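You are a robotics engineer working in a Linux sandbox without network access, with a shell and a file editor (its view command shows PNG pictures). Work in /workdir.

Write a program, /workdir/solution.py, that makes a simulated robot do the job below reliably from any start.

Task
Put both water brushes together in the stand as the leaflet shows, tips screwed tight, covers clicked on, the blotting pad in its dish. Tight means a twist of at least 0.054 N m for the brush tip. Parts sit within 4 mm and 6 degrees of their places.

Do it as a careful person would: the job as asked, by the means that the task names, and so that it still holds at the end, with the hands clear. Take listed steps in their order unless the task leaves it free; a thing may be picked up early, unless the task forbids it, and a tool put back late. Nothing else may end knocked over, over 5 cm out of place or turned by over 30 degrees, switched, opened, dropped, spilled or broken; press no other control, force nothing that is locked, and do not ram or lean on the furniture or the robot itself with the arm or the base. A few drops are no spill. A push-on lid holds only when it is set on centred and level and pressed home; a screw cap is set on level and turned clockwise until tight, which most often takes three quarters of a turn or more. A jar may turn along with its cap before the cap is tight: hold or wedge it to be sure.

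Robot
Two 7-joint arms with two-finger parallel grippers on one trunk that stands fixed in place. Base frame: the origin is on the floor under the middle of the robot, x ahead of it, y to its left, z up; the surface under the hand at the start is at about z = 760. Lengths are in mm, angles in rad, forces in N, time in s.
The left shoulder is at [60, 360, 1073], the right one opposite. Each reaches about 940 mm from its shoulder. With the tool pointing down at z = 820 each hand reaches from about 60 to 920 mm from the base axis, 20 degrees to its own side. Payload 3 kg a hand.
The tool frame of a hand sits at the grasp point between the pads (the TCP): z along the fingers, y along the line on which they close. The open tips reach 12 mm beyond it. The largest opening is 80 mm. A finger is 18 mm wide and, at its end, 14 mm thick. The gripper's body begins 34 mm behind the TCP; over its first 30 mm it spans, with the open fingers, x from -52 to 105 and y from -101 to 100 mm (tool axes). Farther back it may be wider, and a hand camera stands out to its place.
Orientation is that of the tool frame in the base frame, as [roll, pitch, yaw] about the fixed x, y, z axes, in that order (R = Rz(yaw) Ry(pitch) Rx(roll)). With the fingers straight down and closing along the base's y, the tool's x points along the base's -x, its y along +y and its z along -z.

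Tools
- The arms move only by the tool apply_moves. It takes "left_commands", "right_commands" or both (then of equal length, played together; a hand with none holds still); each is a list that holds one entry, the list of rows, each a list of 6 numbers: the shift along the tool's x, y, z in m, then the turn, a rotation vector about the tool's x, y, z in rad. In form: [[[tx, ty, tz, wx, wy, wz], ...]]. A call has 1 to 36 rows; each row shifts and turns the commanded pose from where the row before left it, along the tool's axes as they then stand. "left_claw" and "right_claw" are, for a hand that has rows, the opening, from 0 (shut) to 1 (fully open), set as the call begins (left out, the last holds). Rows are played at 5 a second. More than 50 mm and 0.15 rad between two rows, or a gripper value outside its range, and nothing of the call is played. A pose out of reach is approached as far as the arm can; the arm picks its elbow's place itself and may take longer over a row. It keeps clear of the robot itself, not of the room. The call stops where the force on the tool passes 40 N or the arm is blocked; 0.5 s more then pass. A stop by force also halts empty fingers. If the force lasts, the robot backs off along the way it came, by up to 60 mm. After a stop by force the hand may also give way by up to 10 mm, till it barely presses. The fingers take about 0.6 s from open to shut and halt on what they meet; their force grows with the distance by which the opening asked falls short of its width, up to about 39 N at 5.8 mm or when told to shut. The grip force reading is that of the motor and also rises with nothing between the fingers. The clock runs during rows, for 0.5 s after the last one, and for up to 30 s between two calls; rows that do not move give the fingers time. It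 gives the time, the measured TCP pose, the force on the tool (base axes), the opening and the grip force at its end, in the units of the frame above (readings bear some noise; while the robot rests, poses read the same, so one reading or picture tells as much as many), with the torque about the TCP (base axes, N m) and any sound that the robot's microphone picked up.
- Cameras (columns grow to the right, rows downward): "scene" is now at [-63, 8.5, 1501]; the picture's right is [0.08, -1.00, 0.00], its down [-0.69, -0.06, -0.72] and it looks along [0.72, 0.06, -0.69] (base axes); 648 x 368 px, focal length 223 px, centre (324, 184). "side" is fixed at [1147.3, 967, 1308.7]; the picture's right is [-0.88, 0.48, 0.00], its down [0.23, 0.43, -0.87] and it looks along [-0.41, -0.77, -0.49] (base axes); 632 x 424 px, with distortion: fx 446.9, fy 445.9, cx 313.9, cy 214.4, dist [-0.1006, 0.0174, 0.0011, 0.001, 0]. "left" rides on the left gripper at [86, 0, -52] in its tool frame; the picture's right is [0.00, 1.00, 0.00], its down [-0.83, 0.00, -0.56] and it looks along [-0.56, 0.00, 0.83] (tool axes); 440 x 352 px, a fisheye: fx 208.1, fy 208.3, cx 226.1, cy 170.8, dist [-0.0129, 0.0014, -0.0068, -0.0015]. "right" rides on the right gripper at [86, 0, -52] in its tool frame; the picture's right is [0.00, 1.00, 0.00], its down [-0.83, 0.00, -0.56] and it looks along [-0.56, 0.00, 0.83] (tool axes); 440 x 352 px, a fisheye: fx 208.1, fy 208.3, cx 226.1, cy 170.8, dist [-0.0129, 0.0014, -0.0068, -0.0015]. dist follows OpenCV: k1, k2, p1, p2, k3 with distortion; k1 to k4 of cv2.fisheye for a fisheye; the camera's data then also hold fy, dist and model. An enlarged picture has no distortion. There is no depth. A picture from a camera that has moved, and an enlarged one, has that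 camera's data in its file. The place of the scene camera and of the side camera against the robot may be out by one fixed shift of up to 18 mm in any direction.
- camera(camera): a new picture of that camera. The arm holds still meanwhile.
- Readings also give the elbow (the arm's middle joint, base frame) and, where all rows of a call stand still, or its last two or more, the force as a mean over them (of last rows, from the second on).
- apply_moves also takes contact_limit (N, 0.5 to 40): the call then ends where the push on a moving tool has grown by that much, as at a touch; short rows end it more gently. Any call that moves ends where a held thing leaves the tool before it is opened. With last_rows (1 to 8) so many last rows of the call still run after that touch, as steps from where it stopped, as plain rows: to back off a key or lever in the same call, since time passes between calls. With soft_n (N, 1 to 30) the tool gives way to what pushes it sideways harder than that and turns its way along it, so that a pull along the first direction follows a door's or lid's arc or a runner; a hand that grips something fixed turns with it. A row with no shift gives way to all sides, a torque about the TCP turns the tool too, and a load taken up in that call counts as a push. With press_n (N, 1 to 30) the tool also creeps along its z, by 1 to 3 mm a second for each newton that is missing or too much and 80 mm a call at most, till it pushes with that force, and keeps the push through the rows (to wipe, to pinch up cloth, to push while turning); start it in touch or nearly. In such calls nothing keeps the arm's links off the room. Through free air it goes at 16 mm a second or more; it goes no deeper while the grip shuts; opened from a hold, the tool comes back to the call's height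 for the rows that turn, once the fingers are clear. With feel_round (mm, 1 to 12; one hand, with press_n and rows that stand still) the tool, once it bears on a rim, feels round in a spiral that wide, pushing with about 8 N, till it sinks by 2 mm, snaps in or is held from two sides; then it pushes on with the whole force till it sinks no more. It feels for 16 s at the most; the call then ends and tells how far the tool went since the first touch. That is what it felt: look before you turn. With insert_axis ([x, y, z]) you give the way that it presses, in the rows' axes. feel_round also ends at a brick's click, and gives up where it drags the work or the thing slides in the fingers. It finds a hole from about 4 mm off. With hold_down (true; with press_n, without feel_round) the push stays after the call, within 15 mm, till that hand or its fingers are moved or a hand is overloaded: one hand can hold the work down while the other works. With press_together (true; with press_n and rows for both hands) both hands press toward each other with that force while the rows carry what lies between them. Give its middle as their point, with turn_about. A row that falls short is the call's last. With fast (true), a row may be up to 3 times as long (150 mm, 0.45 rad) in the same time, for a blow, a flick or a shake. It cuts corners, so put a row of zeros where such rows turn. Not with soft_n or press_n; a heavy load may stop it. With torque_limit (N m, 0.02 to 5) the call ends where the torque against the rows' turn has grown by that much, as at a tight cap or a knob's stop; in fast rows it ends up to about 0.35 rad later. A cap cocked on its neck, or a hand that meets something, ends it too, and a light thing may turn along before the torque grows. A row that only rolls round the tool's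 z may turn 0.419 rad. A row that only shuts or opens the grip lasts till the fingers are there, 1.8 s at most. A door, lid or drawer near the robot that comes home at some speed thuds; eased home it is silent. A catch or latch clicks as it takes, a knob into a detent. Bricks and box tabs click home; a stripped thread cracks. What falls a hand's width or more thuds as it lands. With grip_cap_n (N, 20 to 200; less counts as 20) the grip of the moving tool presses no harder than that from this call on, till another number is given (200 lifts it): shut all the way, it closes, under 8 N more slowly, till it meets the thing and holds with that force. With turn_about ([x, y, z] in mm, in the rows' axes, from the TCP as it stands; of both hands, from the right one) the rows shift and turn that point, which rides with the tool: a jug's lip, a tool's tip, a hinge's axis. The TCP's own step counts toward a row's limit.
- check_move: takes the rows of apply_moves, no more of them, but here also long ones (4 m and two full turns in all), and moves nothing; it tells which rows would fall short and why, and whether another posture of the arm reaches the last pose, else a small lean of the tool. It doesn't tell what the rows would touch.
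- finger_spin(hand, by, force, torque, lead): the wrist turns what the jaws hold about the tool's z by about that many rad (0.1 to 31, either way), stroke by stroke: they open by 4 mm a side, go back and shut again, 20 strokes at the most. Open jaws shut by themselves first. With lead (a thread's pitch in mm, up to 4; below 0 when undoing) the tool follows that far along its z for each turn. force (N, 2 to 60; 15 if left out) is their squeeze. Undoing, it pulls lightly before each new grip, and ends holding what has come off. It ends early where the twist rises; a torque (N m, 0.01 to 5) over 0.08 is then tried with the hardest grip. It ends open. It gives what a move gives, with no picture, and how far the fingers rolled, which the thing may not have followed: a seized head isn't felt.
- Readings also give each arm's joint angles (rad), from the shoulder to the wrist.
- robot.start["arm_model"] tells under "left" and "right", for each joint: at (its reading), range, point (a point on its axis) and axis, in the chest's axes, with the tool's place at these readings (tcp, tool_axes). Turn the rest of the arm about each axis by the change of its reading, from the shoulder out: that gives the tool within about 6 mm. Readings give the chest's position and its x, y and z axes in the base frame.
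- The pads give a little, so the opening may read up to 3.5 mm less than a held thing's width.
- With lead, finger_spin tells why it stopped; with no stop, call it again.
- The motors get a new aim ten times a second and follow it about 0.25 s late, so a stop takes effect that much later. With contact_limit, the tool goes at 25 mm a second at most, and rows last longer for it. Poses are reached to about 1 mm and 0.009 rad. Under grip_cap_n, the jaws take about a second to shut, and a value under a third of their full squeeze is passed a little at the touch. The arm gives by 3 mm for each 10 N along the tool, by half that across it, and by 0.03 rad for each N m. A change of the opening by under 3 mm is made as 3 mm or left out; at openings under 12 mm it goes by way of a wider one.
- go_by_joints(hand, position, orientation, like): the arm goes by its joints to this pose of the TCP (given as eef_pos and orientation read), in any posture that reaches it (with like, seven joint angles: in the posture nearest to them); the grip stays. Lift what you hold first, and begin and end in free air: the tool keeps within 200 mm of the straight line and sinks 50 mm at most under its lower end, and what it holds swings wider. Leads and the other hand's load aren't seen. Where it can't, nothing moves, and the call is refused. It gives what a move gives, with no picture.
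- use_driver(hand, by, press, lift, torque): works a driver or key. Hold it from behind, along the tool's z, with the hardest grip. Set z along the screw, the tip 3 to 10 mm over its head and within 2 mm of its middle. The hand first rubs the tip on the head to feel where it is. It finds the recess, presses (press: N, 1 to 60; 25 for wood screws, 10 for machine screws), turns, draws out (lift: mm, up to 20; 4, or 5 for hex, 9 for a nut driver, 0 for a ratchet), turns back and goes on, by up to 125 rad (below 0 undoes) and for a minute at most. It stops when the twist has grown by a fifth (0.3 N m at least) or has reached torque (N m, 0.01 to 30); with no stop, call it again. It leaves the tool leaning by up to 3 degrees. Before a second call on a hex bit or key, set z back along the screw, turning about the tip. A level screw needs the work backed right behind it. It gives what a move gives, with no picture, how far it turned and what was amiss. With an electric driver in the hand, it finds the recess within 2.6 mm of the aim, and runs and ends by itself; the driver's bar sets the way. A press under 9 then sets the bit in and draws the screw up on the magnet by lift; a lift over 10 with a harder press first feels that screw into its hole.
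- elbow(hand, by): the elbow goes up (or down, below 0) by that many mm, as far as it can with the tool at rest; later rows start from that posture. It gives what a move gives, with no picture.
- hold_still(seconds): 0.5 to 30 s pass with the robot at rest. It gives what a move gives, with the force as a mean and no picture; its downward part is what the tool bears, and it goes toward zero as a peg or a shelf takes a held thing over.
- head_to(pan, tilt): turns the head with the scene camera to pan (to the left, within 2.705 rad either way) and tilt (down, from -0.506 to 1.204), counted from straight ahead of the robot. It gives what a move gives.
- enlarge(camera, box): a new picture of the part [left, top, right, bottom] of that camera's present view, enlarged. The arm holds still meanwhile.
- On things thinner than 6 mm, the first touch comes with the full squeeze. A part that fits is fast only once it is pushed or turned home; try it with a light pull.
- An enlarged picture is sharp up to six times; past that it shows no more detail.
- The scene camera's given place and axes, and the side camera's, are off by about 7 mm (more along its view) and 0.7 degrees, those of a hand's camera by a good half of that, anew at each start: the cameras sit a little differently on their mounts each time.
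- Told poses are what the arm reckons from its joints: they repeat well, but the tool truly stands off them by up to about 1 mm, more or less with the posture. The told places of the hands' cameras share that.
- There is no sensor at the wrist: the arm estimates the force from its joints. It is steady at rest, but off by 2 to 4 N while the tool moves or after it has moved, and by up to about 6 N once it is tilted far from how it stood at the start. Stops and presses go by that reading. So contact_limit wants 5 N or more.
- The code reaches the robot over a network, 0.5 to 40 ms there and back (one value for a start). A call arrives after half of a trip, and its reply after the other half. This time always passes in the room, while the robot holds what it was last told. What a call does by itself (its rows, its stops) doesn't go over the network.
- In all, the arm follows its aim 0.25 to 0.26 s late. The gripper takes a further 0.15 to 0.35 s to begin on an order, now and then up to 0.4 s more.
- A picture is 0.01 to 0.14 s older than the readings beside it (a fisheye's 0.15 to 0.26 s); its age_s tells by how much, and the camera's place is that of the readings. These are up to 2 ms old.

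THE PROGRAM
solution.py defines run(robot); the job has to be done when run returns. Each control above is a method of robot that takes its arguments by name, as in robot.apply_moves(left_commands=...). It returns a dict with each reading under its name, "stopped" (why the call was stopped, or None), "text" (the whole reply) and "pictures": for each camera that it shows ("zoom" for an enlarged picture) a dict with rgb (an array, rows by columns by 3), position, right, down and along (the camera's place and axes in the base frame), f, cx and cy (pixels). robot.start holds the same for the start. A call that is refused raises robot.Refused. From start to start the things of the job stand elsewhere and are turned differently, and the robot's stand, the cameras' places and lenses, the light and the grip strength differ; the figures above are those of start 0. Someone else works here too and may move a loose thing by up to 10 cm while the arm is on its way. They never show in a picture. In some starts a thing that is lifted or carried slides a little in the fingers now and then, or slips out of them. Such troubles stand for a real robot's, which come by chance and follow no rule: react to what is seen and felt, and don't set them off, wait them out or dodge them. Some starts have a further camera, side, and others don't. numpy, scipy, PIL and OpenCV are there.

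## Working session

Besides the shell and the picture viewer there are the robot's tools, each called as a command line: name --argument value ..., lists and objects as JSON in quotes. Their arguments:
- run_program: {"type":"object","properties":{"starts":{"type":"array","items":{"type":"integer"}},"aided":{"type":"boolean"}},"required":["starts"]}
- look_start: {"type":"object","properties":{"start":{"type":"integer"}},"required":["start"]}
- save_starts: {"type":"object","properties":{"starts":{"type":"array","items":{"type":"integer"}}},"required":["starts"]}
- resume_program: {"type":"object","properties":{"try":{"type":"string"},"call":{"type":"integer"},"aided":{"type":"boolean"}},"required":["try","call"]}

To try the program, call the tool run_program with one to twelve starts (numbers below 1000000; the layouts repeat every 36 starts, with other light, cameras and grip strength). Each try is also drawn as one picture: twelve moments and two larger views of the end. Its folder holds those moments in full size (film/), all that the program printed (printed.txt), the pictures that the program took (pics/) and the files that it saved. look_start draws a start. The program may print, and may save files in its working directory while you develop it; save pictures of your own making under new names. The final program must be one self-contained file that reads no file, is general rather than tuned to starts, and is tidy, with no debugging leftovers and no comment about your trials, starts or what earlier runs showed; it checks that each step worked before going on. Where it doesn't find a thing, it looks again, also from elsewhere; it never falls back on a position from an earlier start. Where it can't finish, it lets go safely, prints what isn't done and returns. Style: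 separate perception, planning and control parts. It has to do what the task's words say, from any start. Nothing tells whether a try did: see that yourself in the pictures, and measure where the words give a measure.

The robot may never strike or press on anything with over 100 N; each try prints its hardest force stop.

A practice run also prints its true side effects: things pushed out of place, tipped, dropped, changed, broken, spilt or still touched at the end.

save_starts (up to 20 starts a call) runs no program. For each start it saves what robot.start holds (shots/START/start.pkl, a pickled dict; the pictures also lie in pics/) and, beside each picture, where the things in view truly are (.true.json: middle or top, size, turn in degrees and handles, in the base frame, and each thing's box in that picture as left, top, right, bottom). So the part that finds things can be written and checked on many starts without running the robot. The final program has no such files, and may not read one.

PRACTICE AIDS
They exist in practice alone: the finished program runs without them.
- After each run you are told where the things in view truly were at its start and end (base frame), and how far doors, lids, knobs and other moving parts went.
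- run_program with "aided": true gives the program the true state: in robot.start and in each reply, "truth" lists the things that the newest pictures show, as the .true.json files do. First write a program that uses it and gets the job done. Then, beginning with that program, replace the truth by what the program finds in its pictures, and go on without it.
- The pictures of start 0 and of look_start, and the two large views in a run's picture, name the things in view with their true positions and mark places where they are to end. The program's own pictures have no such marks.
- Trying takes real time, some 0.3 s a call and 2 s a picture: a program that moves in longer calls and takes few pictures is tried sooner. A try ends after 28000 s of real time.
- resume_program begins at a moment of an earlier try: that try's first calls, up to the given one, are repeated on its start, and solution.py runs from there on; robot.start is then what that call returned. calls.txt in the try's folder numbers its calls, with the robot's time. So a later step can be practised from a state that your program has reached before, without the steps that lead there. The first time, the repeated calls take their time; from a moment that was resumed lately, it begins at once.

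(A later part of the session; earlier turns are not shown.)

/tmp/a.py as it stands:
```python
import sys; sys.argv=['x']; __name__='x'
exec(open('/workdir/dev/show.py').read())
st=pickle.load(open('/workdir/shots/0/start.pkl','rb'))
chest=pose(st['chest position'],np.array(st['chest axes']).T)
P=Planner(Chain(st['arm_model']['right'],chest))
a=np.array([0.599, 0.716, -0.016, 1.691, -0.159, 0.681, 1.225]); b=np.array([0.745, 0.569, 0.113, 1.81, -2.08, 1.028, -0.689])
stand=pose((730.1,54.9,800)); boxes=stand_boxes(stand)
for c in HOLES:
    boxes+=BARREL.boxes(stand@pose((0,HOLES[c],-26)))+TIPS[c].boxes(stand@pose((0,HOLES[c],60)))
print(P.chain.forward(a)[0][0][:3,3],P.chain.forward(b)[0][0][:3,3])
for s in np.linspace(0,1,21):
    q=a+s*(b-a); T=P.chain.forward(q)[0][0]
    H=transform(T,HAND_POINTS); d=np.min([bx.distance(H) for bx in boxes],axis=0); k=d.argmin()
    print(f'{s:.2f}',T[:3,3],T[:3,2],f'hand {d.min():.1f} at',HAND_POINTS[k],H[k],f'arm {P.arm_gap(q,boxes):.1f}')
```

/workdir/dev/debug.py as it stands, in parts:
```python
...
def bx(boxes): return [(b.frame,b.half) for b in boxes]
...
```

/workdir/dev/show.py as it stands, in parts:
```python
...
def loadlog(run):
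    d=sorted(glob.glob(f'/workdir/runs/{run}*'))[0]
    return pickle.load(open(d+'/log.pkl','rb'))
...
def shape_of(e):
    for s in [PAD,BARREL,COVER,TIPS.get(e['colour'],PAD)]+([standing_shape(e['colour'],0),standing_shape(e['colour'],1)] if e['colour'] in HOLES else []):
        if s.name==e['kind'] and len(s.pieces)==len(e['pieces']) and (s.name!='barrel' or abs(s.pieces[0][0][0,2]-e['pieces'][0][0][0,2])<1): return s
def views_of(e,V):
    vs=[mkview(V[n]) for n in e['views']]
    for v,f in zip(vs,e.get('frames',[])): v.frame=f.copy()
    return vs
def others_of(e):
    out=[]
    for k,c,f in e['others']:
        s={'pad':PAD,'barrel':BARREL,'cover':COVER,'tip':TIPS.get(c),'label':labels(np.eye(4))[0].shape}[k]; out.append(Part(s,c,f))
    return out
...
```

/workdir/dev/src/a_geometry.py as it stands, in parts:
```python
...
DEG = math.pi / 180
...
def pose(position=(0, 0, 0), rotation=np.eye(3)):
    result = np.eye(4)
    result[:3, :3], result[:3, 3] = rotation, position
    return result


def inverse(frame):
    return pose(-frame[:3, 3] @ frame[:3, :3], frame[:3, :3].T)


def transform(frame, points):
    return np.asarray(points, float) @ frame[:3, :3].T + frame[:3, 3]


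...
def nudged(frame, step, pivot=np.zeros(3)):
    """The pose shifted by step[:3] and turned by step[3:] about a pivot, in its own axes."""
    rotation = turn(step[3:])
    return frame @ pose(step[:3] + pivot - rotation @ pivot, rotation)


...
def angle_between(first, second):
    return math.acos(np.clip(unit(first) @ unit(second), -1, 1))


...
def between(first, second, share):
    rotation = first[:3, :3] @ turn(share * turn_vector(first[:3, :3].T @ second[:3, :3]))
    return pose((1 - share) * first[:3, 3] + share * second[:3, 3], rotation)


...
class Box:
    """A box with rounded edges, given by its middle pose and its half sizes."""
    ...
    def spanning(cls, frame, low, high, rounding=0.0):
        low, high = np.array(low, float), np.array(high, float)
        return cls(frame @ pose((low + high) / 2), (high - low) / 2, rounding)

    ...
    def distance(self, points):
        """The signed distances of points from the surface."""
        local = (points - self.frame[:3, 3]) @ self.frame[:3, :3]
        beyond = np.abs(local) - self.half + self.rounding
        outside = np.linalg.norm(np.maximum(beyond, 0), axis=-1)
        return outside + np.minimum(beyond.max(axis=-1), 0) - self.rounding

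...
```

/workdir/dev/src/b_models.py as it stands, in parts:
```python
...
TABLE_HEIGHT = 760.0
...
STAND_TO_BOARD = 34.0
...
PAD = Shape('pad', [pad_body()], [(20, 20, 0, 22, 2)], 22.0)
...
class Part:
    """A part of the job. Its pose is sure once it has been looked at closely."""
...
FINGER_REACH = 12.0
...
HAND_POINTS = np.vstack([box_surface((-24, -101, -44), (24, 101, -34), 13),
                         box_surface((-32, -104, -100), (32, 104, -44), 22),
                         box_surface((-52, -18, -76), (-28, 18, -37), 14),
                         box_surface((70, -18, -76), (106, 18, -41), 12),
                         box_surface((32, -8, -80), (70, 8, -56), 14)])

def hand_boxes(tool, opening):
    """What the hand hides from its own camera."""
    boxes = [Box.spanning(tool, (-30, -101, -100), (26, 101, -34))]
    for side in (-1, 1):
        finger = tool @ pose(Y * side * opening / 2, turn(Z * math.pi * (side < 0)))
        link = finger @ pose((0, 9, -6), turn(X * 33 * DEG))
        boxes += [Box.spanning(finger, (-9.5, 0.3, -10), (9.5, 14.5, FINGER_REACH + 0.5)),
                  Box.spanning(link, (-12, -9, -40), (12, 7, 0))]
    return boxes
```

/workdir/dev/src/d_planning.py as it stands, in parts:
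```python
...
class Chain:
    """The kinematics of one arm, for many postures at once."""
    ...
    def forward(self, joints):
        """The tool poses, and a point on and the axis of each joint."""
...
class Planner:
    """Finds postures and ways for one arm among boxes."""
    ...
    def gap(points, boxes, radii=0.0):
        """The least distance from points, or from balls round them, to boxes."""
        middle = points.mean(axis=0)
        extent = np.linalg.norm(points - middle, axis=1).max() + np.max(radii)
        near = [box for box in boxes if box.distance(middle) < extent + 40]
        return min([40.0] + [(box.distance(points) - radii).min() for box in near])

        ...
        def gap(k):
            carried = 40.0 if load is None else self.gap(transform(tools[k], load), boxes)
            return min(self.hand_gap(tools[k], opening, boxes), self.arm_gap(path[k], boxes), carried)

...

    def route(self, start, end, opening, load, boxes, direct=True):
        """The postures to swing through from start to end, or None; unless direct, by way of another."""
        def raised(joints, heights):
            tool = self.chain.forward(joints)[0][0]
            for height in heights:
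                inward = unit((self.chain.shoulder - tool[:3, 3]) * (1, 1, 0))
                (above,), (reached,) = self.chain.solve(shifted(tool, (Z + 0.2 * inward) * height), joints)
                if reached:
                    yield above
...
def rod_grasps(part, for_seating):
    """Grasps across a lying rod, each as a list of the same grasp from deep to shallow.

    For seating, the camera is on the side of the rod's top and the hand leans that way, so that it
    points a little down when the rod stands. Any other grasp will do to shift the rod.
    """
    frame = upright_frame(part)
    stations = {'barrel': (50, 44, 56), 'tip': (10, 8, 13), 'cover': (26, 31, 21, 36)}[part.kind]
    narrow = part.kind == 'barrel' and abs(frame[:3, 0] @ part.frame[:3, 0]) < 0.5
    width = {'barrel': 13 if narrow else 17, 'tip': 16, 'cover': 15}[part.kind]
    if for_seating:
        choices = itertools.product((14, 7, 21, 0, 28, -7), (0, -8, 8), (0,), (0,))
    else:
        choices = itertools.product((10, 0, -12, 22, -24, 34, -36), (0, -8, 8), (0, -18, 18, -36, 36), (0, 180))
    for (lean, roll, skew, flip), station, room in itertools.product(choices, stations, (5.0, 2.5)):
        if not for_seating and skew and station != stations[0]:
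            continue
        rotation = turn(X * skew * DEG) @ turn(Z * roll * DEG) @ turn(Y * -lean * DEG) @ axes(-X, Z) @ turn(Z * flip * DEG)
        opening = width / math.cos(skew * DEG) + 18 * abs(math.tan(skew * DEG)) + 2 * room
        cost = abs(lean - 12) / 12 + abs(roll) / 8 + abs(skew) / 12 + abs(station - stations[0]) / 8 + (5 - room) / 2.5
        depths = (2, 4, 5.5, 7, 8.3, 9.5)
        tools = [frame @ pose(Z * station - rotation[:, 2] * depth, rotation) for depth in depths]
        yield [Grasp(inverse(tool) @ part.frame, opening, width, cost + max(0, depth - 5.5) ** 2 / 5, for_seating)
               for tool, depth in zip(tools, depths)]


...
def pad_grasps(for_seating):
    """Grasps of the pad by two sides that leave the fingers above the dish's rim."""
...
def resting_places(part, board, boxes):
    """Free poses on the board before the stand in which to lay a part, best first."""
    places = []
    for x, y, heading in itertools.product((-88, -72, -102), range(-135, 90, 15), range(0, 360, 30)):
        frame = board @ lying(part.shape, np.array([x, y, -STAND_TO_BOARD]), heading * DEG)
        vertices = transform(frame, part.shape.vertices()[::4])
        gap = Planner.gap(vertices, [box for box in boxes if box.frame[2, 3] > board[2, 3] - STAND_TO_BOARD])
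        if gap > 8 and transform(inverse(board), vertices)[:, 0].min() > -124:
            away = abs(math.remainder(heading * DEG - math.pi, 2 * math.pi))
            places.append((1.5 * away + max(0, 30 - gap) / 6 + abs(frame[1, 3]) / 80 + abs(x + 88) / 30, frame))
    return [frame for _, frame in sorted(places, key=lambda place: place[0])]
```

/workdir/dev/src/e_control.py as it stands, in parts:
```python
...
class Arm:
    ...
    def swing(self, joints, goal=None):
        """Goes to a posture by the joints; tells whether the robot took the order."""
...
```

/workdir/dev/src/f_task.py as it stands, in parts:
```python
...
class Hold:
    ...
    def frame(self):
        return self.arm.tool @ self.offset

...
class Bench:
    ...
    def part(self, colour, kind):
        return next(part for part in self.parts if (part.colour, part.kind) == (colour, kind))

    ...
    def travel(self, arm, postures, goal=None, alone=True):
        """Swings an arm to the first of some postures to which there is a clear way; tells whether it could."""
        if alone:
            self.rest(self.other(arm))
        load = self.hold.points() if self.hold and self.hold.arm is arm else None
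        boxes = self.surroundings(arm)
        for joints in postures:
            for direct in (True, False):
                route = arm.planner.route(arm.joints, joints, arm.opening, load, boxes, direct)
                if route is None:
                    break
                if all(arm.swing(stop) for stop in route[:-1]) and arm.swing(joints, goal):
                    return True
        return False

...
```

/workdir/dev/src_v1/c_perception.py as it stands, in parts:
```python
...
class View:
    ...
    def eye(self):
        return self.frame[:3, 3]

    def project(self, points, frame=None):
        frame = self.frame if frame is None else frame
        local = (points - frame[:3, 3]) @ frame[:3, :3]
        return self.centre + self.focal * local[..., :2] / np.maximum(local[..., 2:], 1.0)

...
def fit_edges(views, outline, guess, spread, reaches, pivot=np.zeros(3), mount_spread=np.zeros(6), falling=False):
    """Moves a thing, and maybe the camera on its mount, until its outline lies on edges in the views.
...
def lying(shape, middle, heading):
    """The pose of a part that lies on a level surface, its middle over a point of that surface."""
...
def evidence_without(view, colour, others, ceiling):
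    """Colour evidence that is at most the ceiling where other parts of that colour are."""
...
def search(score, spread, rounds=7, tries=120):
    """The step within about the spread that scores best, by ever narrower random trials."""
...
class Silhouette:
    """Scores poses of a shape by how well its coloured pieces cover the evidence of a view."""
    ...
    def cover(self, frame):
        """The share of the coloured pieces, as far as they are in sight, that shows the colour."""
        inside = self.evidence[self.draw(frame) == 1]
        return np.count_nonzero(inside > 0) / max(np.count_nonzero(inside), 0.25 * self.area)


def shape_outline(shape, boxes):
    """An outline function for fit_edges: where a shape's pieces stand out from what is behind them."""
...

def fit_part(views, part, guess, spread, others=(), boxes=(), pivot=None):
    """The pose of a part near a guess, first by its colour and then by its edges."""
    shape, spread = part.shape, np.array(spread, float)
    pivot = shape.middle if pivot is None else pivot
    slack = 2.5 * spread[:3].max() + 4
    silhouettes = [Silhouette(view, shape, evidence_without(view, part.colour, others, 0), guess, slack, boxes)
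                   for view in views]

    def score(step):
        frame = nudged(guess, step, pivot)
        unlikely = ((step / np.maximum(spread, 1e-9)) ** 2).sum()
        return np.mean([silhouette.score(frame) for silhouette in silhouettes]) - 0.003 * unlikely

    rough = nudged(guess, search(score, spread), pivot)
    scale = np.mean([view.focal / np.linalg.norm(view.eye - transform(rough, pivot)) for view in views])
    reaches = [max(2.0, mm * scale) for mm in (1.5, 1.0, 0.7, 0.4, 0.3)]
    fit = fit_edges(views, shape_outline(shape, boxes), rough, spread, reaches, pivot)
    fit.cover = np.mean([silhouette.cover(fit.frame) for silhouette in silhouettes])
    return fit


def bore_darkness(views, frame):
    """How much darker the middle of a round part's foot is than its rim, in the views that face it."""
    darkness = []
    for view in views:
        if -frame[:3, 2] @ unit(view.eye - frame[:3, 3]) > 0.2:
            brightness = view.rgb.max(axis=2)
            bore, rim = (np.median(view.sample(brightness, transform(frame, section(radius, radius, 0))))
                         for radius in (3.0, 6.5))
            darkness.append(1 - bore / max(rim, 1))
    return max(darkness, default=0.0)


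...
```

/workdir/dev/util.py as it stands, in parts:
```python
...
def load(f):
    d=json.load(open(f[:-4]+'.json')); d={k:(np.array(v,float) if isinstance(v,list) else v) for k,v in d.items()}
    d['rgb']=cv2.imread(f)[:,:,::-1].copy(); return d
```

```bash
cd /workdir; grep REFUSED runs/022_start0/printed.txt | python3 -c "
import sys,ast,numpy as np
np.set_printoptions(precision=2,suppress=True,linewidth=200)
for l in sys.stdin:
    d=ast.literal_eval(l[l.index('{'):]); print(l[:11],np.array(d['position']).round(),np.array(d['like']))
" | awk 'NR%3==1'; python3 - <<'EOF'
import pickle,numpy as np
st=pickle.load(open('/workdir/shots/0/start.pkl','rb')); print(np.array(st['arm_model']['right']['range'])); print(np.array(st['arm_model']['left']['range']))
EOF
sed -n 205,235p runs/022_start0/calls.txt | tr '\n' ';'
cat >> /tmp/a.py <<'EOF'
print('cartesian')
A,B=P.chain.forward(a)[0][0],P.chain.forward(b)[0][0]
for s in np.linspace(0,1,11):
    T=between(A,B,s)
    H=transform(T,HAND_POINTS); d=np.min([bx.distance(H) for bx in boxes],axis=0); k=d.argmin()
    print(f'{s:.2f}',T[:3,3],T[:3,2],f'hand {d.min():.1f} at',HAND_POINTS[k],H[k])
EOF
python3 /tmp/a.py | tail -12
```

```text
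[216 354s]  [653.  -6. 828.] [ 0.48  0.68  0.02  1.82 -1.55  0.27 -1.19]
[221 356s]  [653.  -6. 828.] [ 0.25  0.7   0.28  1.83 -1.66  0.39 -1.19]
[225 357s]  [653.   9. 828.] [ 0.49  0.7   0.03  1.8  -1.51  0.29 -1.21]
[230 359s]  [653.   9. 828.] [ 0.27  0.72  0.29  1.8  -1.63  0.41 -1.21]
[234 360s]  [653. -21. 828.] [ 0.46  0.67  0.01  1.85 -1.6   0.25 -1.16]
[237 360s]  [641. -28. 898.] [ 0.19  0.5   0.32  1.97 -1.52  0.37 -1.33]
[240 360s]  [653.  24. 828.] [ 0.51  0.71  0.03  1.77 -1.47  0.31 -1.24]
[244 362s]  [642.  17. 898.] [ 0.24  0.56  0.35  1.89 -1.45  0.44 -1.37]
[247 362s]  [653.  39. 828.] [ 0.53  0.73  0.04  1.75 -1.43  0.33 -1.27]
[250 362s]  [642.  31. 898.] [ 0.26  0.58  0.36  1.86 -1.43  0.46 -1.38]
[253 362s]  [652.   4. 828.] [ 0.63  0.71 -0.    1.75 -1.12  0.65 -1.07]
[258 367s]  [652.   4. 828.] [ 0.4   0.73  0.27  1.74 -1.3   0.78 -1.02]
[[-2.86234  2.86234]
 [-1.72788  1.72788]
 [-2.86234  2.86234]
 [ 0.10472  3.03687]
 [-2.86234  2.86234]
 [-0.57596  3.12414]
 [-3.64774  2.07694]]
[[-2.86234  2.86234]
 [-1.72788  1.72788]
 [-2.86234  2.86234]
 [ 0.10472  3.03687]
 [-2.86234  2.86234]
 [-0.57596  3.12414]
 [-3.64774  2.07694]]
205 335.1 s apply_moves;206 340.8 s go_by_joints;207 341.8 s hold_still;208 341.9 s enlarge;209 343.2 s apply_moves;210 344.4 s apply_moves;211 345.5 s apply_moves;212 348.3 s apply_moves;213 350.4 s apply_moves;214 352.1 s apply_moves;215 353.5 s go_by_joints;216 354.7 s go_by_joints;217 355.9 s go_by_joints;218 357.0 s go_by_joints;219 358.2 s go_by_joints;220 359.3 s go_by_joints;221 360.5 s go_by_joints;222 362.5 s go_by_joints;223 365.2 s go_by_joints;224 366.7 s go_by_joints;225 369.1 s go_by_joints;226 371.2 s go_by_joints;227 372.6 s apply_moves;228 376.2 s apply_moves;229 378.3 s apply_moves;230 380.1 s apply_moves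;231 384.1 s go_by_joints;232 385.1 s head_to;233 386.2 s hold_still;234 386.2 s enlarge;235 390.2 s go_by_joints;cartesian
0.00 [639.53  10.76 826.21] [ 0.11 -0.06 -0.99] hand 9.1 at [-32. 104. -44.] [713.64  88.07 874.25]
0.10 [638.95  21.29 841.78] [ 0.17  0.11 -0.98] hand 6.9 at [-32. 104. -44.] [722.69  72.28 906.31]
0.20 [638.36  31.82 857.35] [ 0.25  0.25 -0.94] hand 18.3 at [-12. 101. -34.] [713.67  69.3  923.86]
0.30 [637.77  42.34 872.92] [ 0.36  0.37 -0.86] hand 30.4 at [-24.    88.38 -34.  ] [708.99  36.83 939.55]
0.40 [637.18  52.87 888.49] [ 0.48  0.44 -0.76] hand 47.4 at [-24.    88.38 -34.  ] [701.38  21.22 954.96]
0.50 [636.59  63.4  904.06] [ 0.6   0.47 -0.64] hand 65.6 at [-24.    88.38 -34.  ] [689.06   8.   965.05]
0.60 [636.    73.92 919.63] [ 0.72  0.46 -0.52] hand 82.4 at [-24.    88.38 -34.  ] [672.92  -1.03 970.24]
0.70 [635.41  84.45 935.2 ] [ 0.83  0.4  -0.4 ] hand 97.3 at [-24.    75.75 -34.  ] [647.17   4.32 965.38]
0.80 [634.82  94.98 950.77] [ 0.91  0.29 -0.28] hand 111.2 at [-24.    75.75 -34.  ] [629.34   9.91 965.07]
0.90 [634.24 105.5  966.34] [ 0.97  0.16 -0.19] hand 124.8 at [-24.    88.38 -34.  ] [614.45   9.85 965.86]
1.00 [633.65 116.03 981.91] [ 0.99 -0.   -0.13] hand 138.4 at [-24.    37.88 -34.  ] [596.68  78.39 962.33]
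```

```bash
cd /workdir; ls runs/024_start0/film; cat > solution.py <<'EOF'
def run(robot):
    r=robot.go_by_joints(hand='right',position=[633.2, 116.4, 981.3],orientation=[-3.122, -1.442, -0.021],like=[0.745, 0.569, 0.113, 1.81, -2.08, 1.028, -0.689])
    print(r['text'])
EOF
```

```text
00_941s.png
01_941s.png
02_941s.png
03_948s.png
04_948s.png
05_948s.png
06_948s.png
07_948s.png
08_948s.png
09_948s.png
10_948s.png
11_948s.png
```

resume_program --try "022_start0" --call 435 --aided true

```text
start 0: the program ran to its end; ended at 948 s after 1 calls; force stops 0; side effects: wb blue cover is still touched; picture: runs/025_start0/film.png
truly, at the start (base frame, mm): blotting pad middle [789.0, 183.0, 777.0], turned 61.0 degrees; brush barrel middle [740.0, 180.0, 780.0], turned -180.0 degrees; brush barrel middle [740.0, -120.0, 780.0], turned 0.0 degrees; brush tip middle [646.0, -179.0, 771.0], turned -100.0 degrees; brush cover middle [746.0, 266.0, 770.0], turned 135.0 degrees; brush tip middle [794.0, -154.0, 770.0], turned 19.0 degrees; brush cover middle [620.0, -64.0, 773.0], turned 37.0 degrees; brush stand middle [730.0, 27.0, 783.0], turned -90.0 degrees; project board middle [700.0, 30.0, 770.0], turned -90.0 degrees; blank white card middle [867.0, -166.0, 765.0], its own corners [[825.0, -222.0, 765.0], [907.0, -223.0, 765.0], [909.0, -110.0, 765.0], [827.0, -109.0, 765.0]], 100% lying open; sponge middle [880.0, -325.0, 776.0]; water brush middle [864.0, 81.0, 772.0], turned 146.0 degrees; water brush leaflet middle [668.0, 528.0, 893.0], turned -89.0 degrees; terry cloth middle [994.0, -68.0, 772.0], its own corners [[1006.0, 27.0, 768.0], [979.0, -119.0, 768.0], [981.0, -202.0, 772.0], [955.0, 9.0, 781.0]], 52% lying open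; ink mixing dish middle [1005.0, -285.0, 773.0], turned -90.0 degrees; brush head middle [920.0, 122.0, 772.0], turned 150.0 degrees
truly, at the end (base frame, mm): blotting pad middle [742.0, -13.0, 791.0], turned 7.0 degrees; brush barrel middle [732.0, 98.0, 821.0], turned 95.0 degrees; brush barrel middle [736.0, 49.0, 821.0], turned 95.0 degrees; brush tip middle [732.0, 98.0, 889.0], turned 175.0 degrees; brush cover middle [640.0, 117.0, 978.0], turned 135.0 degrees; brush tip middle [736.0, 49.0, 889.0], turned 175.0 degrees; brush cover middle [620.0, -64.0, 773.0], turned 39.0 degrees; brush stand middle [736.0, 45.0, 783.0], turned -85.0 degrees; project board middle [700.0, 30.0, 770.0], turned -90.0 degrees; water brush middle [864.0, 81.0, 772.0], turned 146.0 degrees; pen cap middle [896.0, 200.0, 771.0], turned -103.0 degrees; brush head middle [920.0, 122.0, 772.0], turned 150.0 degrees; pen cap middle [886.0, 246.0, 771.0], turned -105.0 degrees; pen cap middle [903.0, 254.0, 771.0], turned 72.0 degrees; water brush leaflet middle [668.0, 528.0, 893.0], turned -89.0 degrees; melon brush pen middle [949.0, 186.0, 770.0], turned -103.0 degrees
time: 947.7
left_eef_pos: [514.3, 579.4, 1198.5]
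left_orientation: [2.929, 0.204, 2.77]
left_wrist_force: [-0.3, -1.9, -1.2]
left_torque: [0.24, 0.05, 0.09]
left_gripper_width: 26.8
left_gripper_force: 0.1
left_joint angles: [-0.414, -0.353, -0.033, 2.203, -0.014, 0.997, -0.791]
left_elbow: [30.1, 350.1, 1397.9]
right_eef_pos: [633.5, 116.8, 980.6]
right_orientation: [-3.107, -1.443, -0.038]
right_wrist_force: [0.1, 3.1, 1.2]
right_torque: [-0.22, 0.06, -0.29]
right_gripper_width: 13.9
right_gripper_force: 39.1
right_joint angles: [0.752, 0.572, 0.106, 1.808, -2.082, 1.028, -0.684]
right_elbow: [228.9, -190.1, 1294.1]
chest position: [0.0, 0.0, 1072.9]
chest axes: [[1.0, 0.0, -0.0001], [0.0, 1.0, 0.0], [0.0001, 0.0, 1.0]]
head pan, tilt: [0.019, 0.756]
```

```bash
cd /workdir; cat dev/src/[a-e]_*.py > solution.py; cat >> solution.py <<'EOF'
def run(robot):
    np.set_printoptions(precision=2,suppress=True,linewidth=200)
    st={"chest position":[0,0,1072.9],"chest axes":np.eye(3)}
    import pickle
    s0=pickle.loads(MODEL)
    ch=Chain(s0,pose((0,0,1072.9)))
    a=np.array([0.599, 0.716, -0.016, 1.691, -0.159, 0.681, 1.225]); b=np.array([0.745, 0.569, 0.113, 1.81, -2.08, 1.028, -0.689])
    for s in np.linspace(0,1,9)[1:]:
        q=a+s*(b-a); T=ch.forward(q)[0][0]
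        r=robot.go_by_joints(hand='right',position=T[:3,3].tolist(),orientation=Rotation.from_matrix(T[:3,:3]).as_euler('xyz').tolist(),like=q.tolist())
        c=robot.camera(camera='scene')
        print(s,r['time'],np.array(r['right_joint angles'])-q,[(t.get('centre'),t.get('yaw')) for t in c['truth'] if t['name'].startswith(('brush bar','blot'))])
EOF
python3 - <<'EOF'
import pickle
st=pickle.load(open('/workdir/shots/0/start.pkl','rb'))
open('/workdir/solution.py','a').write('MODEL='+repr(pickle.dumps(st['arm_model']['right']))+'\n')
EOF
```

```text
(no output)
```

resume_program --try "022_start0" --call 435 --aided true

```text
start 0: the program ran to its end; ended at 951 s after 16 calls; force stops 0; side effects: wb blue cover is still touched; picture: runs/026_start0/film.png
truly, at the start (base frame, mm): blotting pad middle [789.0, 183.0, 777.0], turned 61.0 degrees; brush barrel middle [740.0, 180.0, 780.0], turned -180.0 degrees; brush barrel middle [740.0, -120.0, 780.0], turned 0.0 degrees; brush tip middle [646.0, -179.0, 771.0], turned -100.0 degrees; brush cover middle [746.0, 266.0, 770.0], turned 135.0 degrees; brush tip middle [794.0, -154.0, 770.0], turned 19.0 degrees; brush cover middle [620.0, -64.0, 773.0], turned 37.0 degrees; brush stand middle [730.0, 27.0, 783.0], turned -90.0 degrees; project board middle [700.0, 30.0, 770.0], turned -90.0 degrees; blank white card middle [867.0, -166.0, 765.0], its own corners [[825.0, -222.0, 765.0], [907.0, -223.0, 765.0], [909.0, -110.0, 765.0], [827.0, -109.0, 765.0]], 100% lying open; sponge middle [880.0, -325.0, 776.0]; water brush middle [864.0, 81.0, 772.0], turned 146.0 degrees; water brush leaflet middle [668.0, 528.0, 893.0], turned -89.0 degrees; terry cloth middle [994.0,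 -68.0, 772.0], its own corners [[1006.0, 27.0, 768.0], [979.0, -119.0, 768.0], [981.0, -202.0, 772.0], [955.0, 9.0, 781.0]], 52% lying open; ink mixing dish middle [1005.0, -285.0, 773.0], turned -90.0 degrees; brush head middle [920.0, 122.0, 772.0], turned 150.0 degrees
truly, at the end (base frame, mm): blotting pad middle [730.0, -23.0, 785.0], turned 1.0 degrees; brush barrel middle [730.0, 80.0, 821.0], turned 94.0 degrees; brush barrel middle [730.0, 30.0, 821.0], turned 93.0 degrees; brush tip middle [730.0, 80.0, 889.0], turned 175.0 degrees; brush cover middle [640.0, 116.0, 979.0], turned 135.0 degrees; brush tip middle [730.0, 30.0, 889.0], turned 172.0 degrees; brush cover middle [620.0, -64.0, 773.0], turned 39.0 degrees; brush stand middle [730.0, 27.0, 783.0], turned -90.0 degrees; project board middle [700.0, 30.0, 770.0], turned -90.0 degrees; water brush middle [864.0, 81.0, 772.0], turned 146.0 degrees; pen cap middle [896.0, 200.0, 771.0], turned -103.0 degrees; brush head middle [920.0, 122.0, 772.0], turned 150.0 degrees; pen cap middle [886.0, 246.0, 771.0], turned -105.0 degrees; pen cap middle [903.0, 254.0, 771.0], turned 72.0 degrees; water brush leaflet middle [668.0, 528.0, 893.0], turned -89.0 degrees; melon brush pen middle [949.0, 186.0, 770.0], turned -103.0 degrees
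0.125 943.6 [ 0.01  0.   -0.01  0.    0.01 -0.   -0.  ] [([730.0, -23.0, 785.0], 1.0), ([730.0, 80.0, 821.0], 94.0), ([730.0, 30.0, 821.0], 93.0)]
0.25 944.7 [ 0.01 -0.   -0.01  0.    0.01  0.    0.  ] [([730.0, -23.0, 785.0], 1.0), ([730.0, 80.0, 821.0], 94.0), ([730.0, 30.0, 821.0], 93.0)]
0.375 945.8 [ 0.01 -0.   -0.01  0.    0.01 -0.01 -0.01] [([730.0, -23.0, 785.0], 1.0), ([730.0, 80.0, 821.0], 94.0), ([730.0, 30.0, 821.0], 93.0)]
0.5 946.9 [ 0.01 -0.   -0.01  0.    0.   -0.01  0.01] [([730.0, -23.0, 785.0], 1.0), ([730.0, 80.0, 821.0], 94.0), ([730.0, 30.0, 821.0], 93.0)]
0.625 948.0 [ 0.01  0.   -0.01  0.   -0.   -0.    0.01] [([730.0, -23.0, 785.0], 1.0), ([730.0, 80.0, 821.0], 94.0), ([730.0, 30.0, 821.0], 93.0)]
0.75 949.1 [ 0.01  0.   -0.01  0.    0.   -0.   -0.  ] [([730.0, -23.0, 785.0], 1.0), ([730.0, 80.0, 821.0], 94.0), ([730.0, 30.0, 821.0], 93.0)]
0.875 950.2 [ 0.01  0.   -0.01 -0.    0.01  0.    0.  ] [([730.0, -23.0, 785.0], 1.0), ([730.0, 80.0, 821.0], 94.0), ([730.0, 30.0, 821.0], 93.0)]
1.0 951.3 [ 0.01  0.   -0.01 -0.    0.   -0.    0.  ] [([730.0, -23.0, 785.0], 1.0), ([730.0, 80.0, 821.0], 94.0), ([730.0, 30.0, 821.0], 93.0)]
```

```bash
cd /workdir; python3 - <<'EOF'
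p='/workdir/dev/src/d_planning.py'; s=open(p).read()
s=s.replace('''    def route(self, start''','''    def steps(self, stops):
        """Postures along a route, so close together near the bench that the arm has to keep to it."""
        for start, end in zip(stops, stops[1:]):
            path = np.linspace(start, end, 61)
            hands = np.array([transform(tool, HAND_CORNERS) for tool in self.chain.forward(path)[0]])
            stride = np.interp(hands[1:, :, 2].min(axis=1) - TABLE_HEIGHT, (200, 330), (1.0, 2.2))
            shifts = np.linalg.norm(np.diff(hands, axis=0), axis=2).max(axis=1)
            progress = np.cumsum([0, *(np.maximum(shifts / 130, np.abs(end - start).max() / 60 / 0.36) / stride)])
            marks = np.linspace(0, progress[-1], max(1, math.ceil(progress[-1])) + 1)[1:-1]
            yield from (start + share * (end - start) for share in np.interp(marks, progress, np.linspace(0, 1, 61)))
            yield end

    def route(self, start''')
s=s.replace("choices = itertools.product((14, 7, 21, 0, 28, -7), (0, -8, 8), (0,), (0,))","choices = itertools.product((14, 7, 21, 0, 28, -7), (0, -8, 8), (0, -18, 18), (0,))")
s=s.replace("        if not for_seating and skew and station != stations[0]:","        if skew and station != stations[0]:")
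s=s.replace("abs(skew) / 12","abs(skew) / 9")
s=s.replace('''            places.append((1.5 * away + max(0, 30 - gap) / 6 + abs(frame[1, 3]) / 80 + abs(x + 88) / 30, frame))''','''            tool = frame @ inverse(usual)
            cramped = Planner.gap(transform(tool, HAND_POINTS), tall) < 8
            places.append((1.5 * away + max(0, 30 - gap) / 6 + abs(frame[1, 3]) / 80 + abs(x + 88) / 30 + 10 * cramped, frame))''')
s=s.replace('''    places = []
    for x, y, heading''','''    laid = Part(part.shape, part.colour, lying(part.shape, np.zeros(3), 0))
    usual = next(pad_grasps(True) if part.shape is PAD else rod_grasps(laid, True))[0].offset
    tall = [box for box in boxes if box.frame[2, 3] > board[2, 3] - STAND_TO_BOARD]
    places = []
    for x, y, heading''')
s=s.replace("gap = Planner.gap(vertices, [box for box in boxes if box.frame[2, 3] > board[2, 3] - STAND_TO_BOARD])","gap = Planner.gap(vertices, tall)")
open(p,'w').write(s)
p='/workdir/dev/src/b_models.py'; s=open(p).read()
s=s.replace('''

def hand_boxes(''','''HAND_CORNERS = np.array([(0, 0, FINGER_REACH), (0, -104, -40), (0, 104, -40), (106, 0, -45)])


def hand_boxes(''')
s=s.replace("boxes = [Box.spanning(tool, (-30, -101, -100), (26, 101, -34))]","boxes = [Box.spanning(tool, (-30, -101, -100), (26, 101, -37))]")
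open(p,'w').write(s)
p='/workdir/dev/src/f_task.py'; s=open(p).read()
s=s.replace('''                if all(arm.swing(stop) for stop in route[:-1]) and arm.swing(joints, goal):''','''                *steps, _ = arm.planner.steps([arm.joints, *route])
                if all(arm.swing(step) for step in steps) and arm.swing(joints, goal):''')
open(p,'w').write(s)
EOF
sh dev/build.sh dev/debug.py; python3 dev/show.py 022 288 310
```

```text
8 [(440, 440, 3), (440, 440, 3), (440, 440, 3)]
```

View /tmp/m.png

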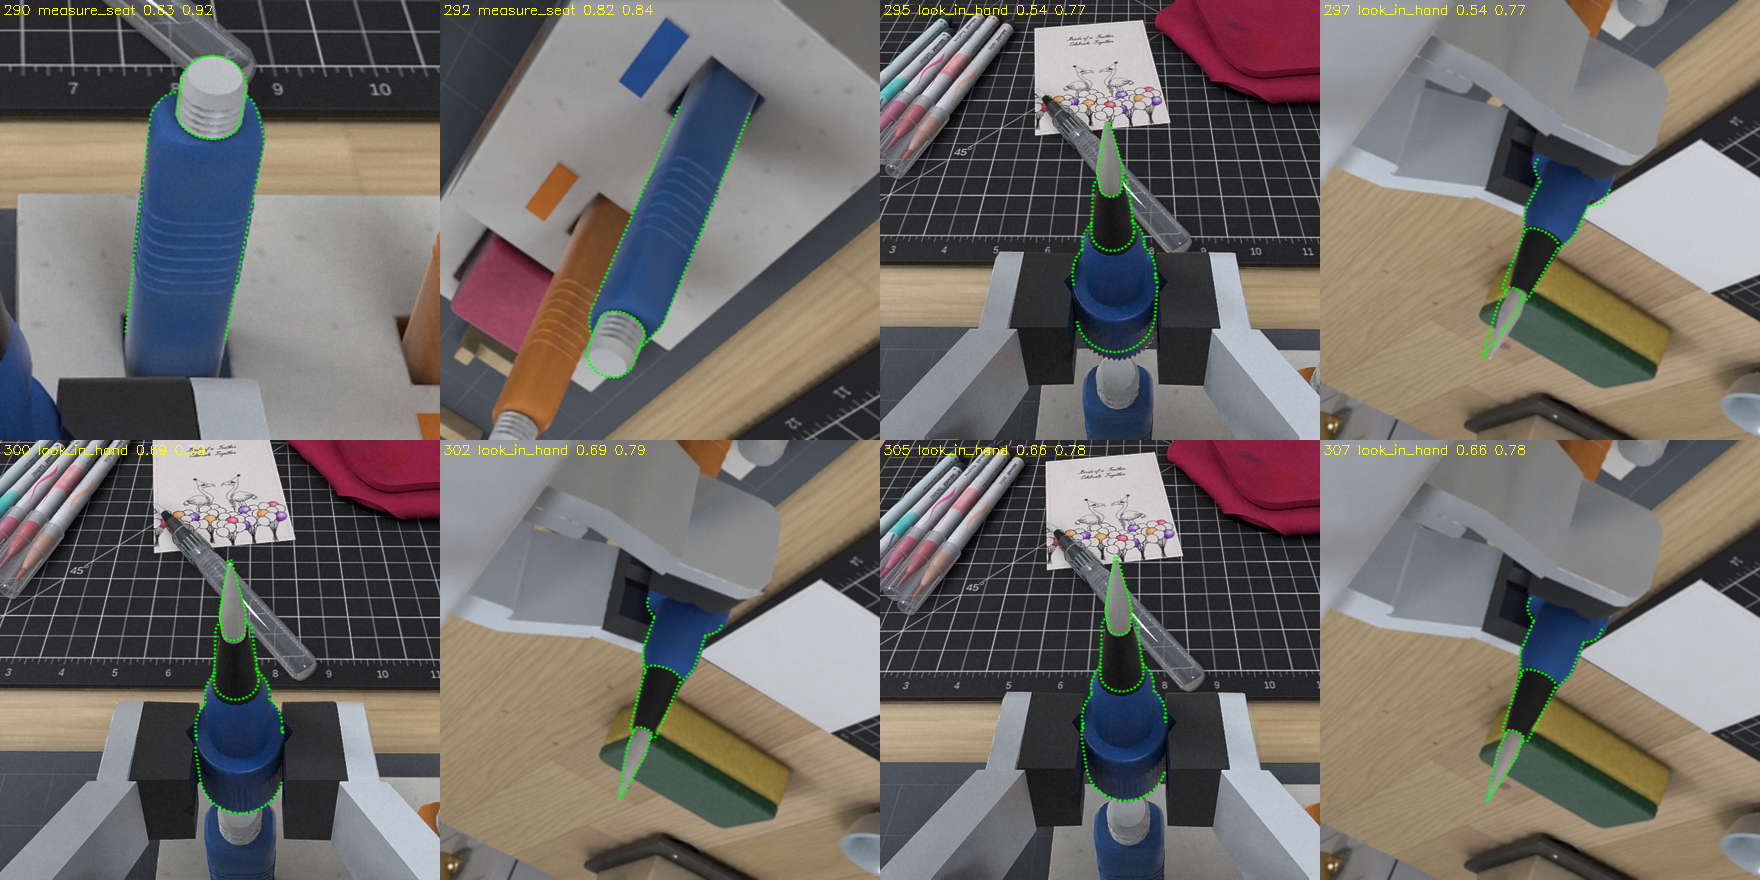

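```bash
cd /workdir; python3 - <<'EOF'
p='/workdir/dev/src/c_perception.py'; s=open(p).read()
a=s.index("def fit_part("); b=s.index("def bore_darkness(")
s=s[:a]+'''class Contour:
    """Scores poses of a shape by how well its outline runs along edges in a view."""

    def __init__(self, view, shape, frame, boxes, blur):
        self.view = view
        self.points, normals = shape_outline(shape, boxes)(view, frame)
        self.sectors = np.round(np.arctan2(normals[:, 1], normals[:, 0]) / math.pi * 8).astype(int) % 8
        smooth = cv2.GaussianBlur(np.sqrt(np.maximum(view.rgb, 0)), (0, 0), 1.0)
        across, down = (cv2.Sobel(smooth, -1, k, 1 - k, scale=1 / 8) for k in (1, 0))
        self.nearness = []
        for angle in np.arange(8) * math.pi / 8:
            along = np.linalg.norm(across * math.cos(angle) + down * math.sin(angle), axis=2)
            aside = np.linalg.norm(down * math.cos(angle) - across * math.sin(angle), axis=2)
            strength = np.clip((along - 1.5 * aside - 0.1) / 0.5, 0, 1)
            self.nearness.append(cv2.GaussianBlur(strength, (0, 0), blur) * max(1, blur / 1.5))
        self.nearness = np.minimum(self.nearness, 1)

    def score(self, frame):
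        if not len(self.points):
            return 0.0
        columns, rows = np.clip(np.round(self.view.project(transform(frame, self.points))), 0, self.view.size - 1).astype(int).T
        return self.nearness[self.sectors, rows, columns].mean()


def fit_part(views, part, guess, spread, others=(), boxes=(), pivot=None):
    """The pose of a part near a guess, first roughly by its colour and outline and then exactly by its edges."""
    shape, spread = part.shape, np.array(spread, float)
    pivot = shape.middle if pivot is None else pivot
    slack = 2.5 * spread[:3].max() + 4
    scale = np.mean([view.focal / np.linalg.norm(view.eye - transform(guess, pivot)) for view in views])
    silhouettes = [Silhouette(view, shape, evidence_without(view, part.colour, others, 0), guess, slack, boxes)
                   for view in views]
    contours = [Contour(view, shape, guess, boxes, max(1.5, 0.45 * scale)) for view in views]

    def score(step):
        frame = nudged(guess, step, pivot)
        unlikely = ((step / np.maximum(spread, 1e-9)) ** 2).sum()
        return (sum(silhouette.score(frame) for silhouette in silhouettes)
                + EDGE_WEIGHT * sum(contour.score(frame) for contour in contours)) / len(views) - 0.003 * unlikely

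    rough = nudged(guess, search(score, spread), pivot)
    reaches = [max(2.0, mm * scale) for mm in (1.2, 0.8, 0.5, 0.3)]
    fit = fit_edges(views, shape_outline(shape, boxes), rough, spread, reaches, pivot)
    fit.cover = np.mean([silhouette.cover(fit.frame) for silhouette in silhouettes])
    return fit


EDGE_WEIGHT = 1.0


'''+s[b:]
open(p,'w').write(s)
EOF
cat > dev/bench_fit.py <<'EOF'
import sys; args=sys.argv[1:]; sys.argv=['x']; __name__='x'
exec(open('/workdir/dev/show.py').read())
L,V=loadlog(args[0]); lo,hi=int(args[1]),int(args[2]); who=args[3]; rng=np.random.default_rng(1)
for e in L:
    if e['what']=='fit' and e['views'] and lo<=max(e['views'])<=hi and who in e['who']:
        part=Part(shape_of(e),e['colour']); vs=views_of(e,V); boxes=[Box(f,h) for f,h in e['boxes']]; pv=e['pivot']; sp=np.array(e['spread'],float)
        G=[e['guess']]+[nudged(e['frame'],sp*rng.uniform(-1.3,1.3,6),pv) for _ in range(4)]
        line=f"{e['views']} {e['kind']:6s}"
        for EDGE_WEIGHT in eval(args[4]):
            t=time.process_time(); F=[fit_part(vs,part,g,sp,others_of(e),boxes,pv) for g in G]; t=(time.process_time()-t)/len(G)
            best=max(F,key=lambda f:f.support)
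            dp=[np.linalg.norm(f.frame[:3,3]-best.frame[:3,3]) for f in F]; da=[angle_between(f.frame[:3,2],best.frame[:3,2])/DEG for f in F]
            line+=f" | w{EDGE_WEIGHT} sup {min(f.support for f in F):.2f}-{best.support:.2f} d {max(dp):.1f} a {max(da):.1f} tilt {math.acos(best.frame[2,2])/DEG:.1f} {t:.1f}s"
        print(line,flush=True)
EOF
export OMP_NUM_THREADS=1; python3 dev/bench_fit.py 022 0 470 look_in_hand "(0,1,2.5)"
```

```text
[84, 86] pad    | w0 sup 0.63-0.67 d 0.5 a 0.1 tilt 7.0 0.4s | w1 sup 0.63-0.65 d 0.1 a 0.1 tilt 7.0 0.4s | w2.5 sup 0.62-0.66 d 0.6 a 0.1 tilt 7.0 0.4s
[89, 91] pad    | w0 sup 0.66-0.67 d 1.0 a 0.8 tilt 0.1 0.4s | w1 sup 0.65-0.68 d 0.0 a 0.0 tilt 0.1 0.4s | w2.5 sup 0.66-0.67 d 0.1 a 0.1 tilt 0.1 0.4s
[134, 136] barrel | w0 sup 0.64-0.77 d 2.1 a 1.5 tilt 0.3 0.4s | w1 sup 0.75-0.76 d 0.0 a 0.0 tilt 0.3 0.4s | w2.5 sup 0.75-0.76 d 0.0 a 0.0 tilt 0.3 0.4s
[182, 184] barrel | w0 sup 0.79-0.79 d 0.0 a 0.0 tilt 0.5 0.4s | w1 sup 0.79-0.79 d 0.0 a 0.0 tilt 0.5 0.4s | w2.5 sup 0.79-0.79 d 0.0 a 0.0 tilt 0.5 0.4s
[295, 297] tip    | w0 sup 0.46-0.56 d 2.7 a 6.6 tilt 2.2 0.6s | w1 sup 0.64-0.65 d 0.0 a 0.1 tilt 1.1 0.6s | w2.5 sup 0.64-0.65 d 0.0 a 0.0 tilt 1.1 0.6s
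[300, 302] tip    | w0 sup 0.69-0.70 d 0.0 a 0.0 tilt 3.3 0.6s | w1 sup 0.69-0.70 d 0.0 a 0.0 tilt 3.3 0.6s | w2.5 sup 0.69-0.70 d 0.0 a 0.0 tilt 3.3 0.6s
[305, 307] tip    | w0 sup 0.48-0.60 d 1.9 a 4.8 tilt 1.8 0.6s | w1 sup 0.66-0.68 d 0.0 a 0.1 tilt 0.2 0.6s | w2.5 sup 0.66-0.68 d 0.0 a 0.0 tilt 0.2 0.6s
[369, 371] tip    | w0 sup 0.63-0.66 d 0.4 a 1.8 tilt 2.1 0.6s | w1 sup 0.59-0.63 d 0.4 a 1.4 tilt 0.5 0.6s | w2.5 sup 0.62-0.64 d 0.4 a 1.7 tilt 2.1 0.6s
```

```bash
cd /workdir; export OMP_NUM_THREADS=1; (python3 dev/bench_fit.py 022 0 470 take "(0,1.5)" ; python3 dev/bench_fit.py 022 0 470 seat "(0,1.5)") > /tmp/o1 & python3 dev/bench_fit.py 022 190 470 lying "(0,1.5)" | head -14; wait; cat /tmp/o1; python3 dev/show.py 022 360 385
```

```text
[201, 204] tip    | w0 sup 0.87-0.87 d 0.4 a 0.5 tilt 102.6 0.6s | w1.5 sup 0.86-0.88 d 0.1 a 0.1 tilt 102.6 0.6s
[201, 204] tip    | w0 sup 0.42-0.48 d 2.5 a 7.4 tilt 90.3 0.6s | w1.5 sup 0.45-0.50 d 5.6 a 13.1 tilt 95.9 0.6s
[273, 276] tip    | w0 sup 0.89-0.89 d 0.0 a 0.0 tilt 100.0 0.6s | w1.5 sup 0.89-0.89 d 0.0 a 0.0 tilt 100.0 0.6s
[273, 276] tip    | w0 sup 0.31-0.40 d 2.7 a 10.4 tilt 97.5 0.6s | w1.5 sup 0.39-0.43 d 1.0 a 2.6 tilt 95.9 0.6s
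[344, 347] tip    | w0 sup 0.79-0.79 d 0.0 a 0.0 tilt 106.7 0.6s | w1.5 sup 0.79-0.79 d 0.0 a 0.0 tilt 106.7 0.6s
[344, 347] tip    | w0 sup 0.29-0.35 d 2.5 a 3.8 tilt 86.6 0.6s | w1.5 sup 0.34-0.41 d 1.4 a 4.3 tilt 86.4 0.6s
[402, 406] cover  | w0 sup 0.88-0.88 d 0.0 a 0.0 tilt 80.7 0.4s | w1.5 sup 0.87-0.87 d 0.0 a 0.1 tilt 80.0 0.4s
[402, 406] cover  | w0 sup 0.98-0.99 d 0.0 a 0.0 tilt 98.4 0.4s | w1.5 sup 0.98-0.99 d 0.0 a 0.0 tilt 98.3 0.4s
[429, 432] cover  | w0 sup 0.94-0.94 d 0.0 a 0.0 tilt 89.5 0.4s | w1.5 sup 0.94-0.94 d 0.0 a 0.0 tilt 89.5 0.4s
[429, 432] cover  | w0 sup 0.99-0.99 d 0.0 a 0.0 tilt 90.2 0.4s | w1.5 sup 0.99-0.99 d 0.0 a 0.0 tilt 90.2 0.4s
[454, 458] cover  | w0 sup 0.73-0.73 d 0.0 a 0.0 tilt 89.5 0.4s | w1.5 sup 0.73-0.73 d 0.0 a 0.0 tilt 89.5 0.4s
[454, 458] cover  | w0 sup 0.73-0.73 d 0.0 a 0.0 tilt 89.3 0.4s | w1.5 sup 0.73-0.73 d 0.0 a 0.0 tilt 89.3 0.4s
[67] pad    | w0 sup 0.89-0.92 d 0.4 a 0.3 tilt 1.3 0.2s | w1.5 sup 0.90-0.92 d 0.3 a 0.5 tilt 0.8 0.2s
[116] barrel | w0 sup 0.91-0.93 d 0.3 a 0.2 tilt 89.5 0.2s | w1.5 sup 0.92-0.93 d 0.2 a 0.1 tilt 89.2 0.2s
[166] barrel | w0 sup 0.90-0.95 d 0.3 a 0.3 tilt 89.6 0.2s | w1.5 sup 0.90-0.91 d 0.2 a 0.2 tilt 89.3 0.2s
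[208] tip    | w0 sup 0.72-0.78 d 0.3 a 1.1 tilt 101.8 0.3s | w1.5 sup 0.71-0.79 d 0.5 a 1.7 tilt 101.6 0.3s
[281] tip    | w0 sup 0.79-0.80 d 0.4 a 0.3 tilt 100.8 0.3s | w1.5 sup 0.79-0.80 d 0.5 a 0.4 tilt 100.6 0.3s
[351] tip    | w0 sup 0.76-0.77 d 0.5 a 0.6 tilt 106.9 0.3s | w1.5 sup 0.76-0.78 d 0.5 a 0.6 tilt 106.1 0.3s
[411] cover  | w0 sup 0.97-0.99 d 0.3 a 0.4 tilt 97.8 0.3s | w1.5 sup 0.97-0.99 d 0.2 a 0.5 tilt 97.6 0.2s
[437] cover  | w0 sup 0.93-0.99 d 0.6 a 1.5 tilt 90.1 0.2s | w1.5 sup 0.95-0.99 d 0.3 a 0.7 tilt 90.4 0.2s
[464] cover  | w0 sup 0.98-0.99 d 0.5 a 0.4 tilt 89.3 0.2s | w1.5 sup 0.98-1.00 d 0.4 a 0.4 tilt 89.4 0.2s
[290] barrel | w0 sup 0.63-0.65 d 0.4 a 0.2 tilt 0.1 0.3s | w1.5 sup 0.64-0.67 d 0.6 a 0.4 tilt 0.2 0.2s
[292] barrel | w0 sup 0.80-0.83 d 1.3 a 0.8 tilt 0.5 0.3s | w1.5 sup 0.80-0.83 d 0.7 a 0.4 tilt 0.5 0.3s
[321] tip    | w0 sup 0.72-0.75 d 0.3 a 0.2 tilt 0.3 0.3s | w1.5 sup 0.73-0.75 d 0.2 a 0.1 tilt 0.2 0.3s
[364] barrel | w0 sup 0.70-0.75 d 0.8 a 0.5 tilt 0.2 0.2s | w1.5 sup 0.70-0.75 d 0.7 a 0.5 tilt 0.3 0.2s
[366] barrel | w0 sup 0.81-0.86 d 1.1 a 0.7 tilt 0.5 0.2s | w1.5 sup 0.84-0.87 d 1.2 a 0.7 tilt 0.5 0.2s
[384] tip    | w0 sup 0.66-0.68 d 0.5 a 0.2 tilt 1.2 0.3s | w1.5 sup 0.72-0.76 d 0.6 a 0.3 tilt 1.5 0.3s
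5 [(440, 440, 3), (440, 440, 3), (440, 440, 3)]
```

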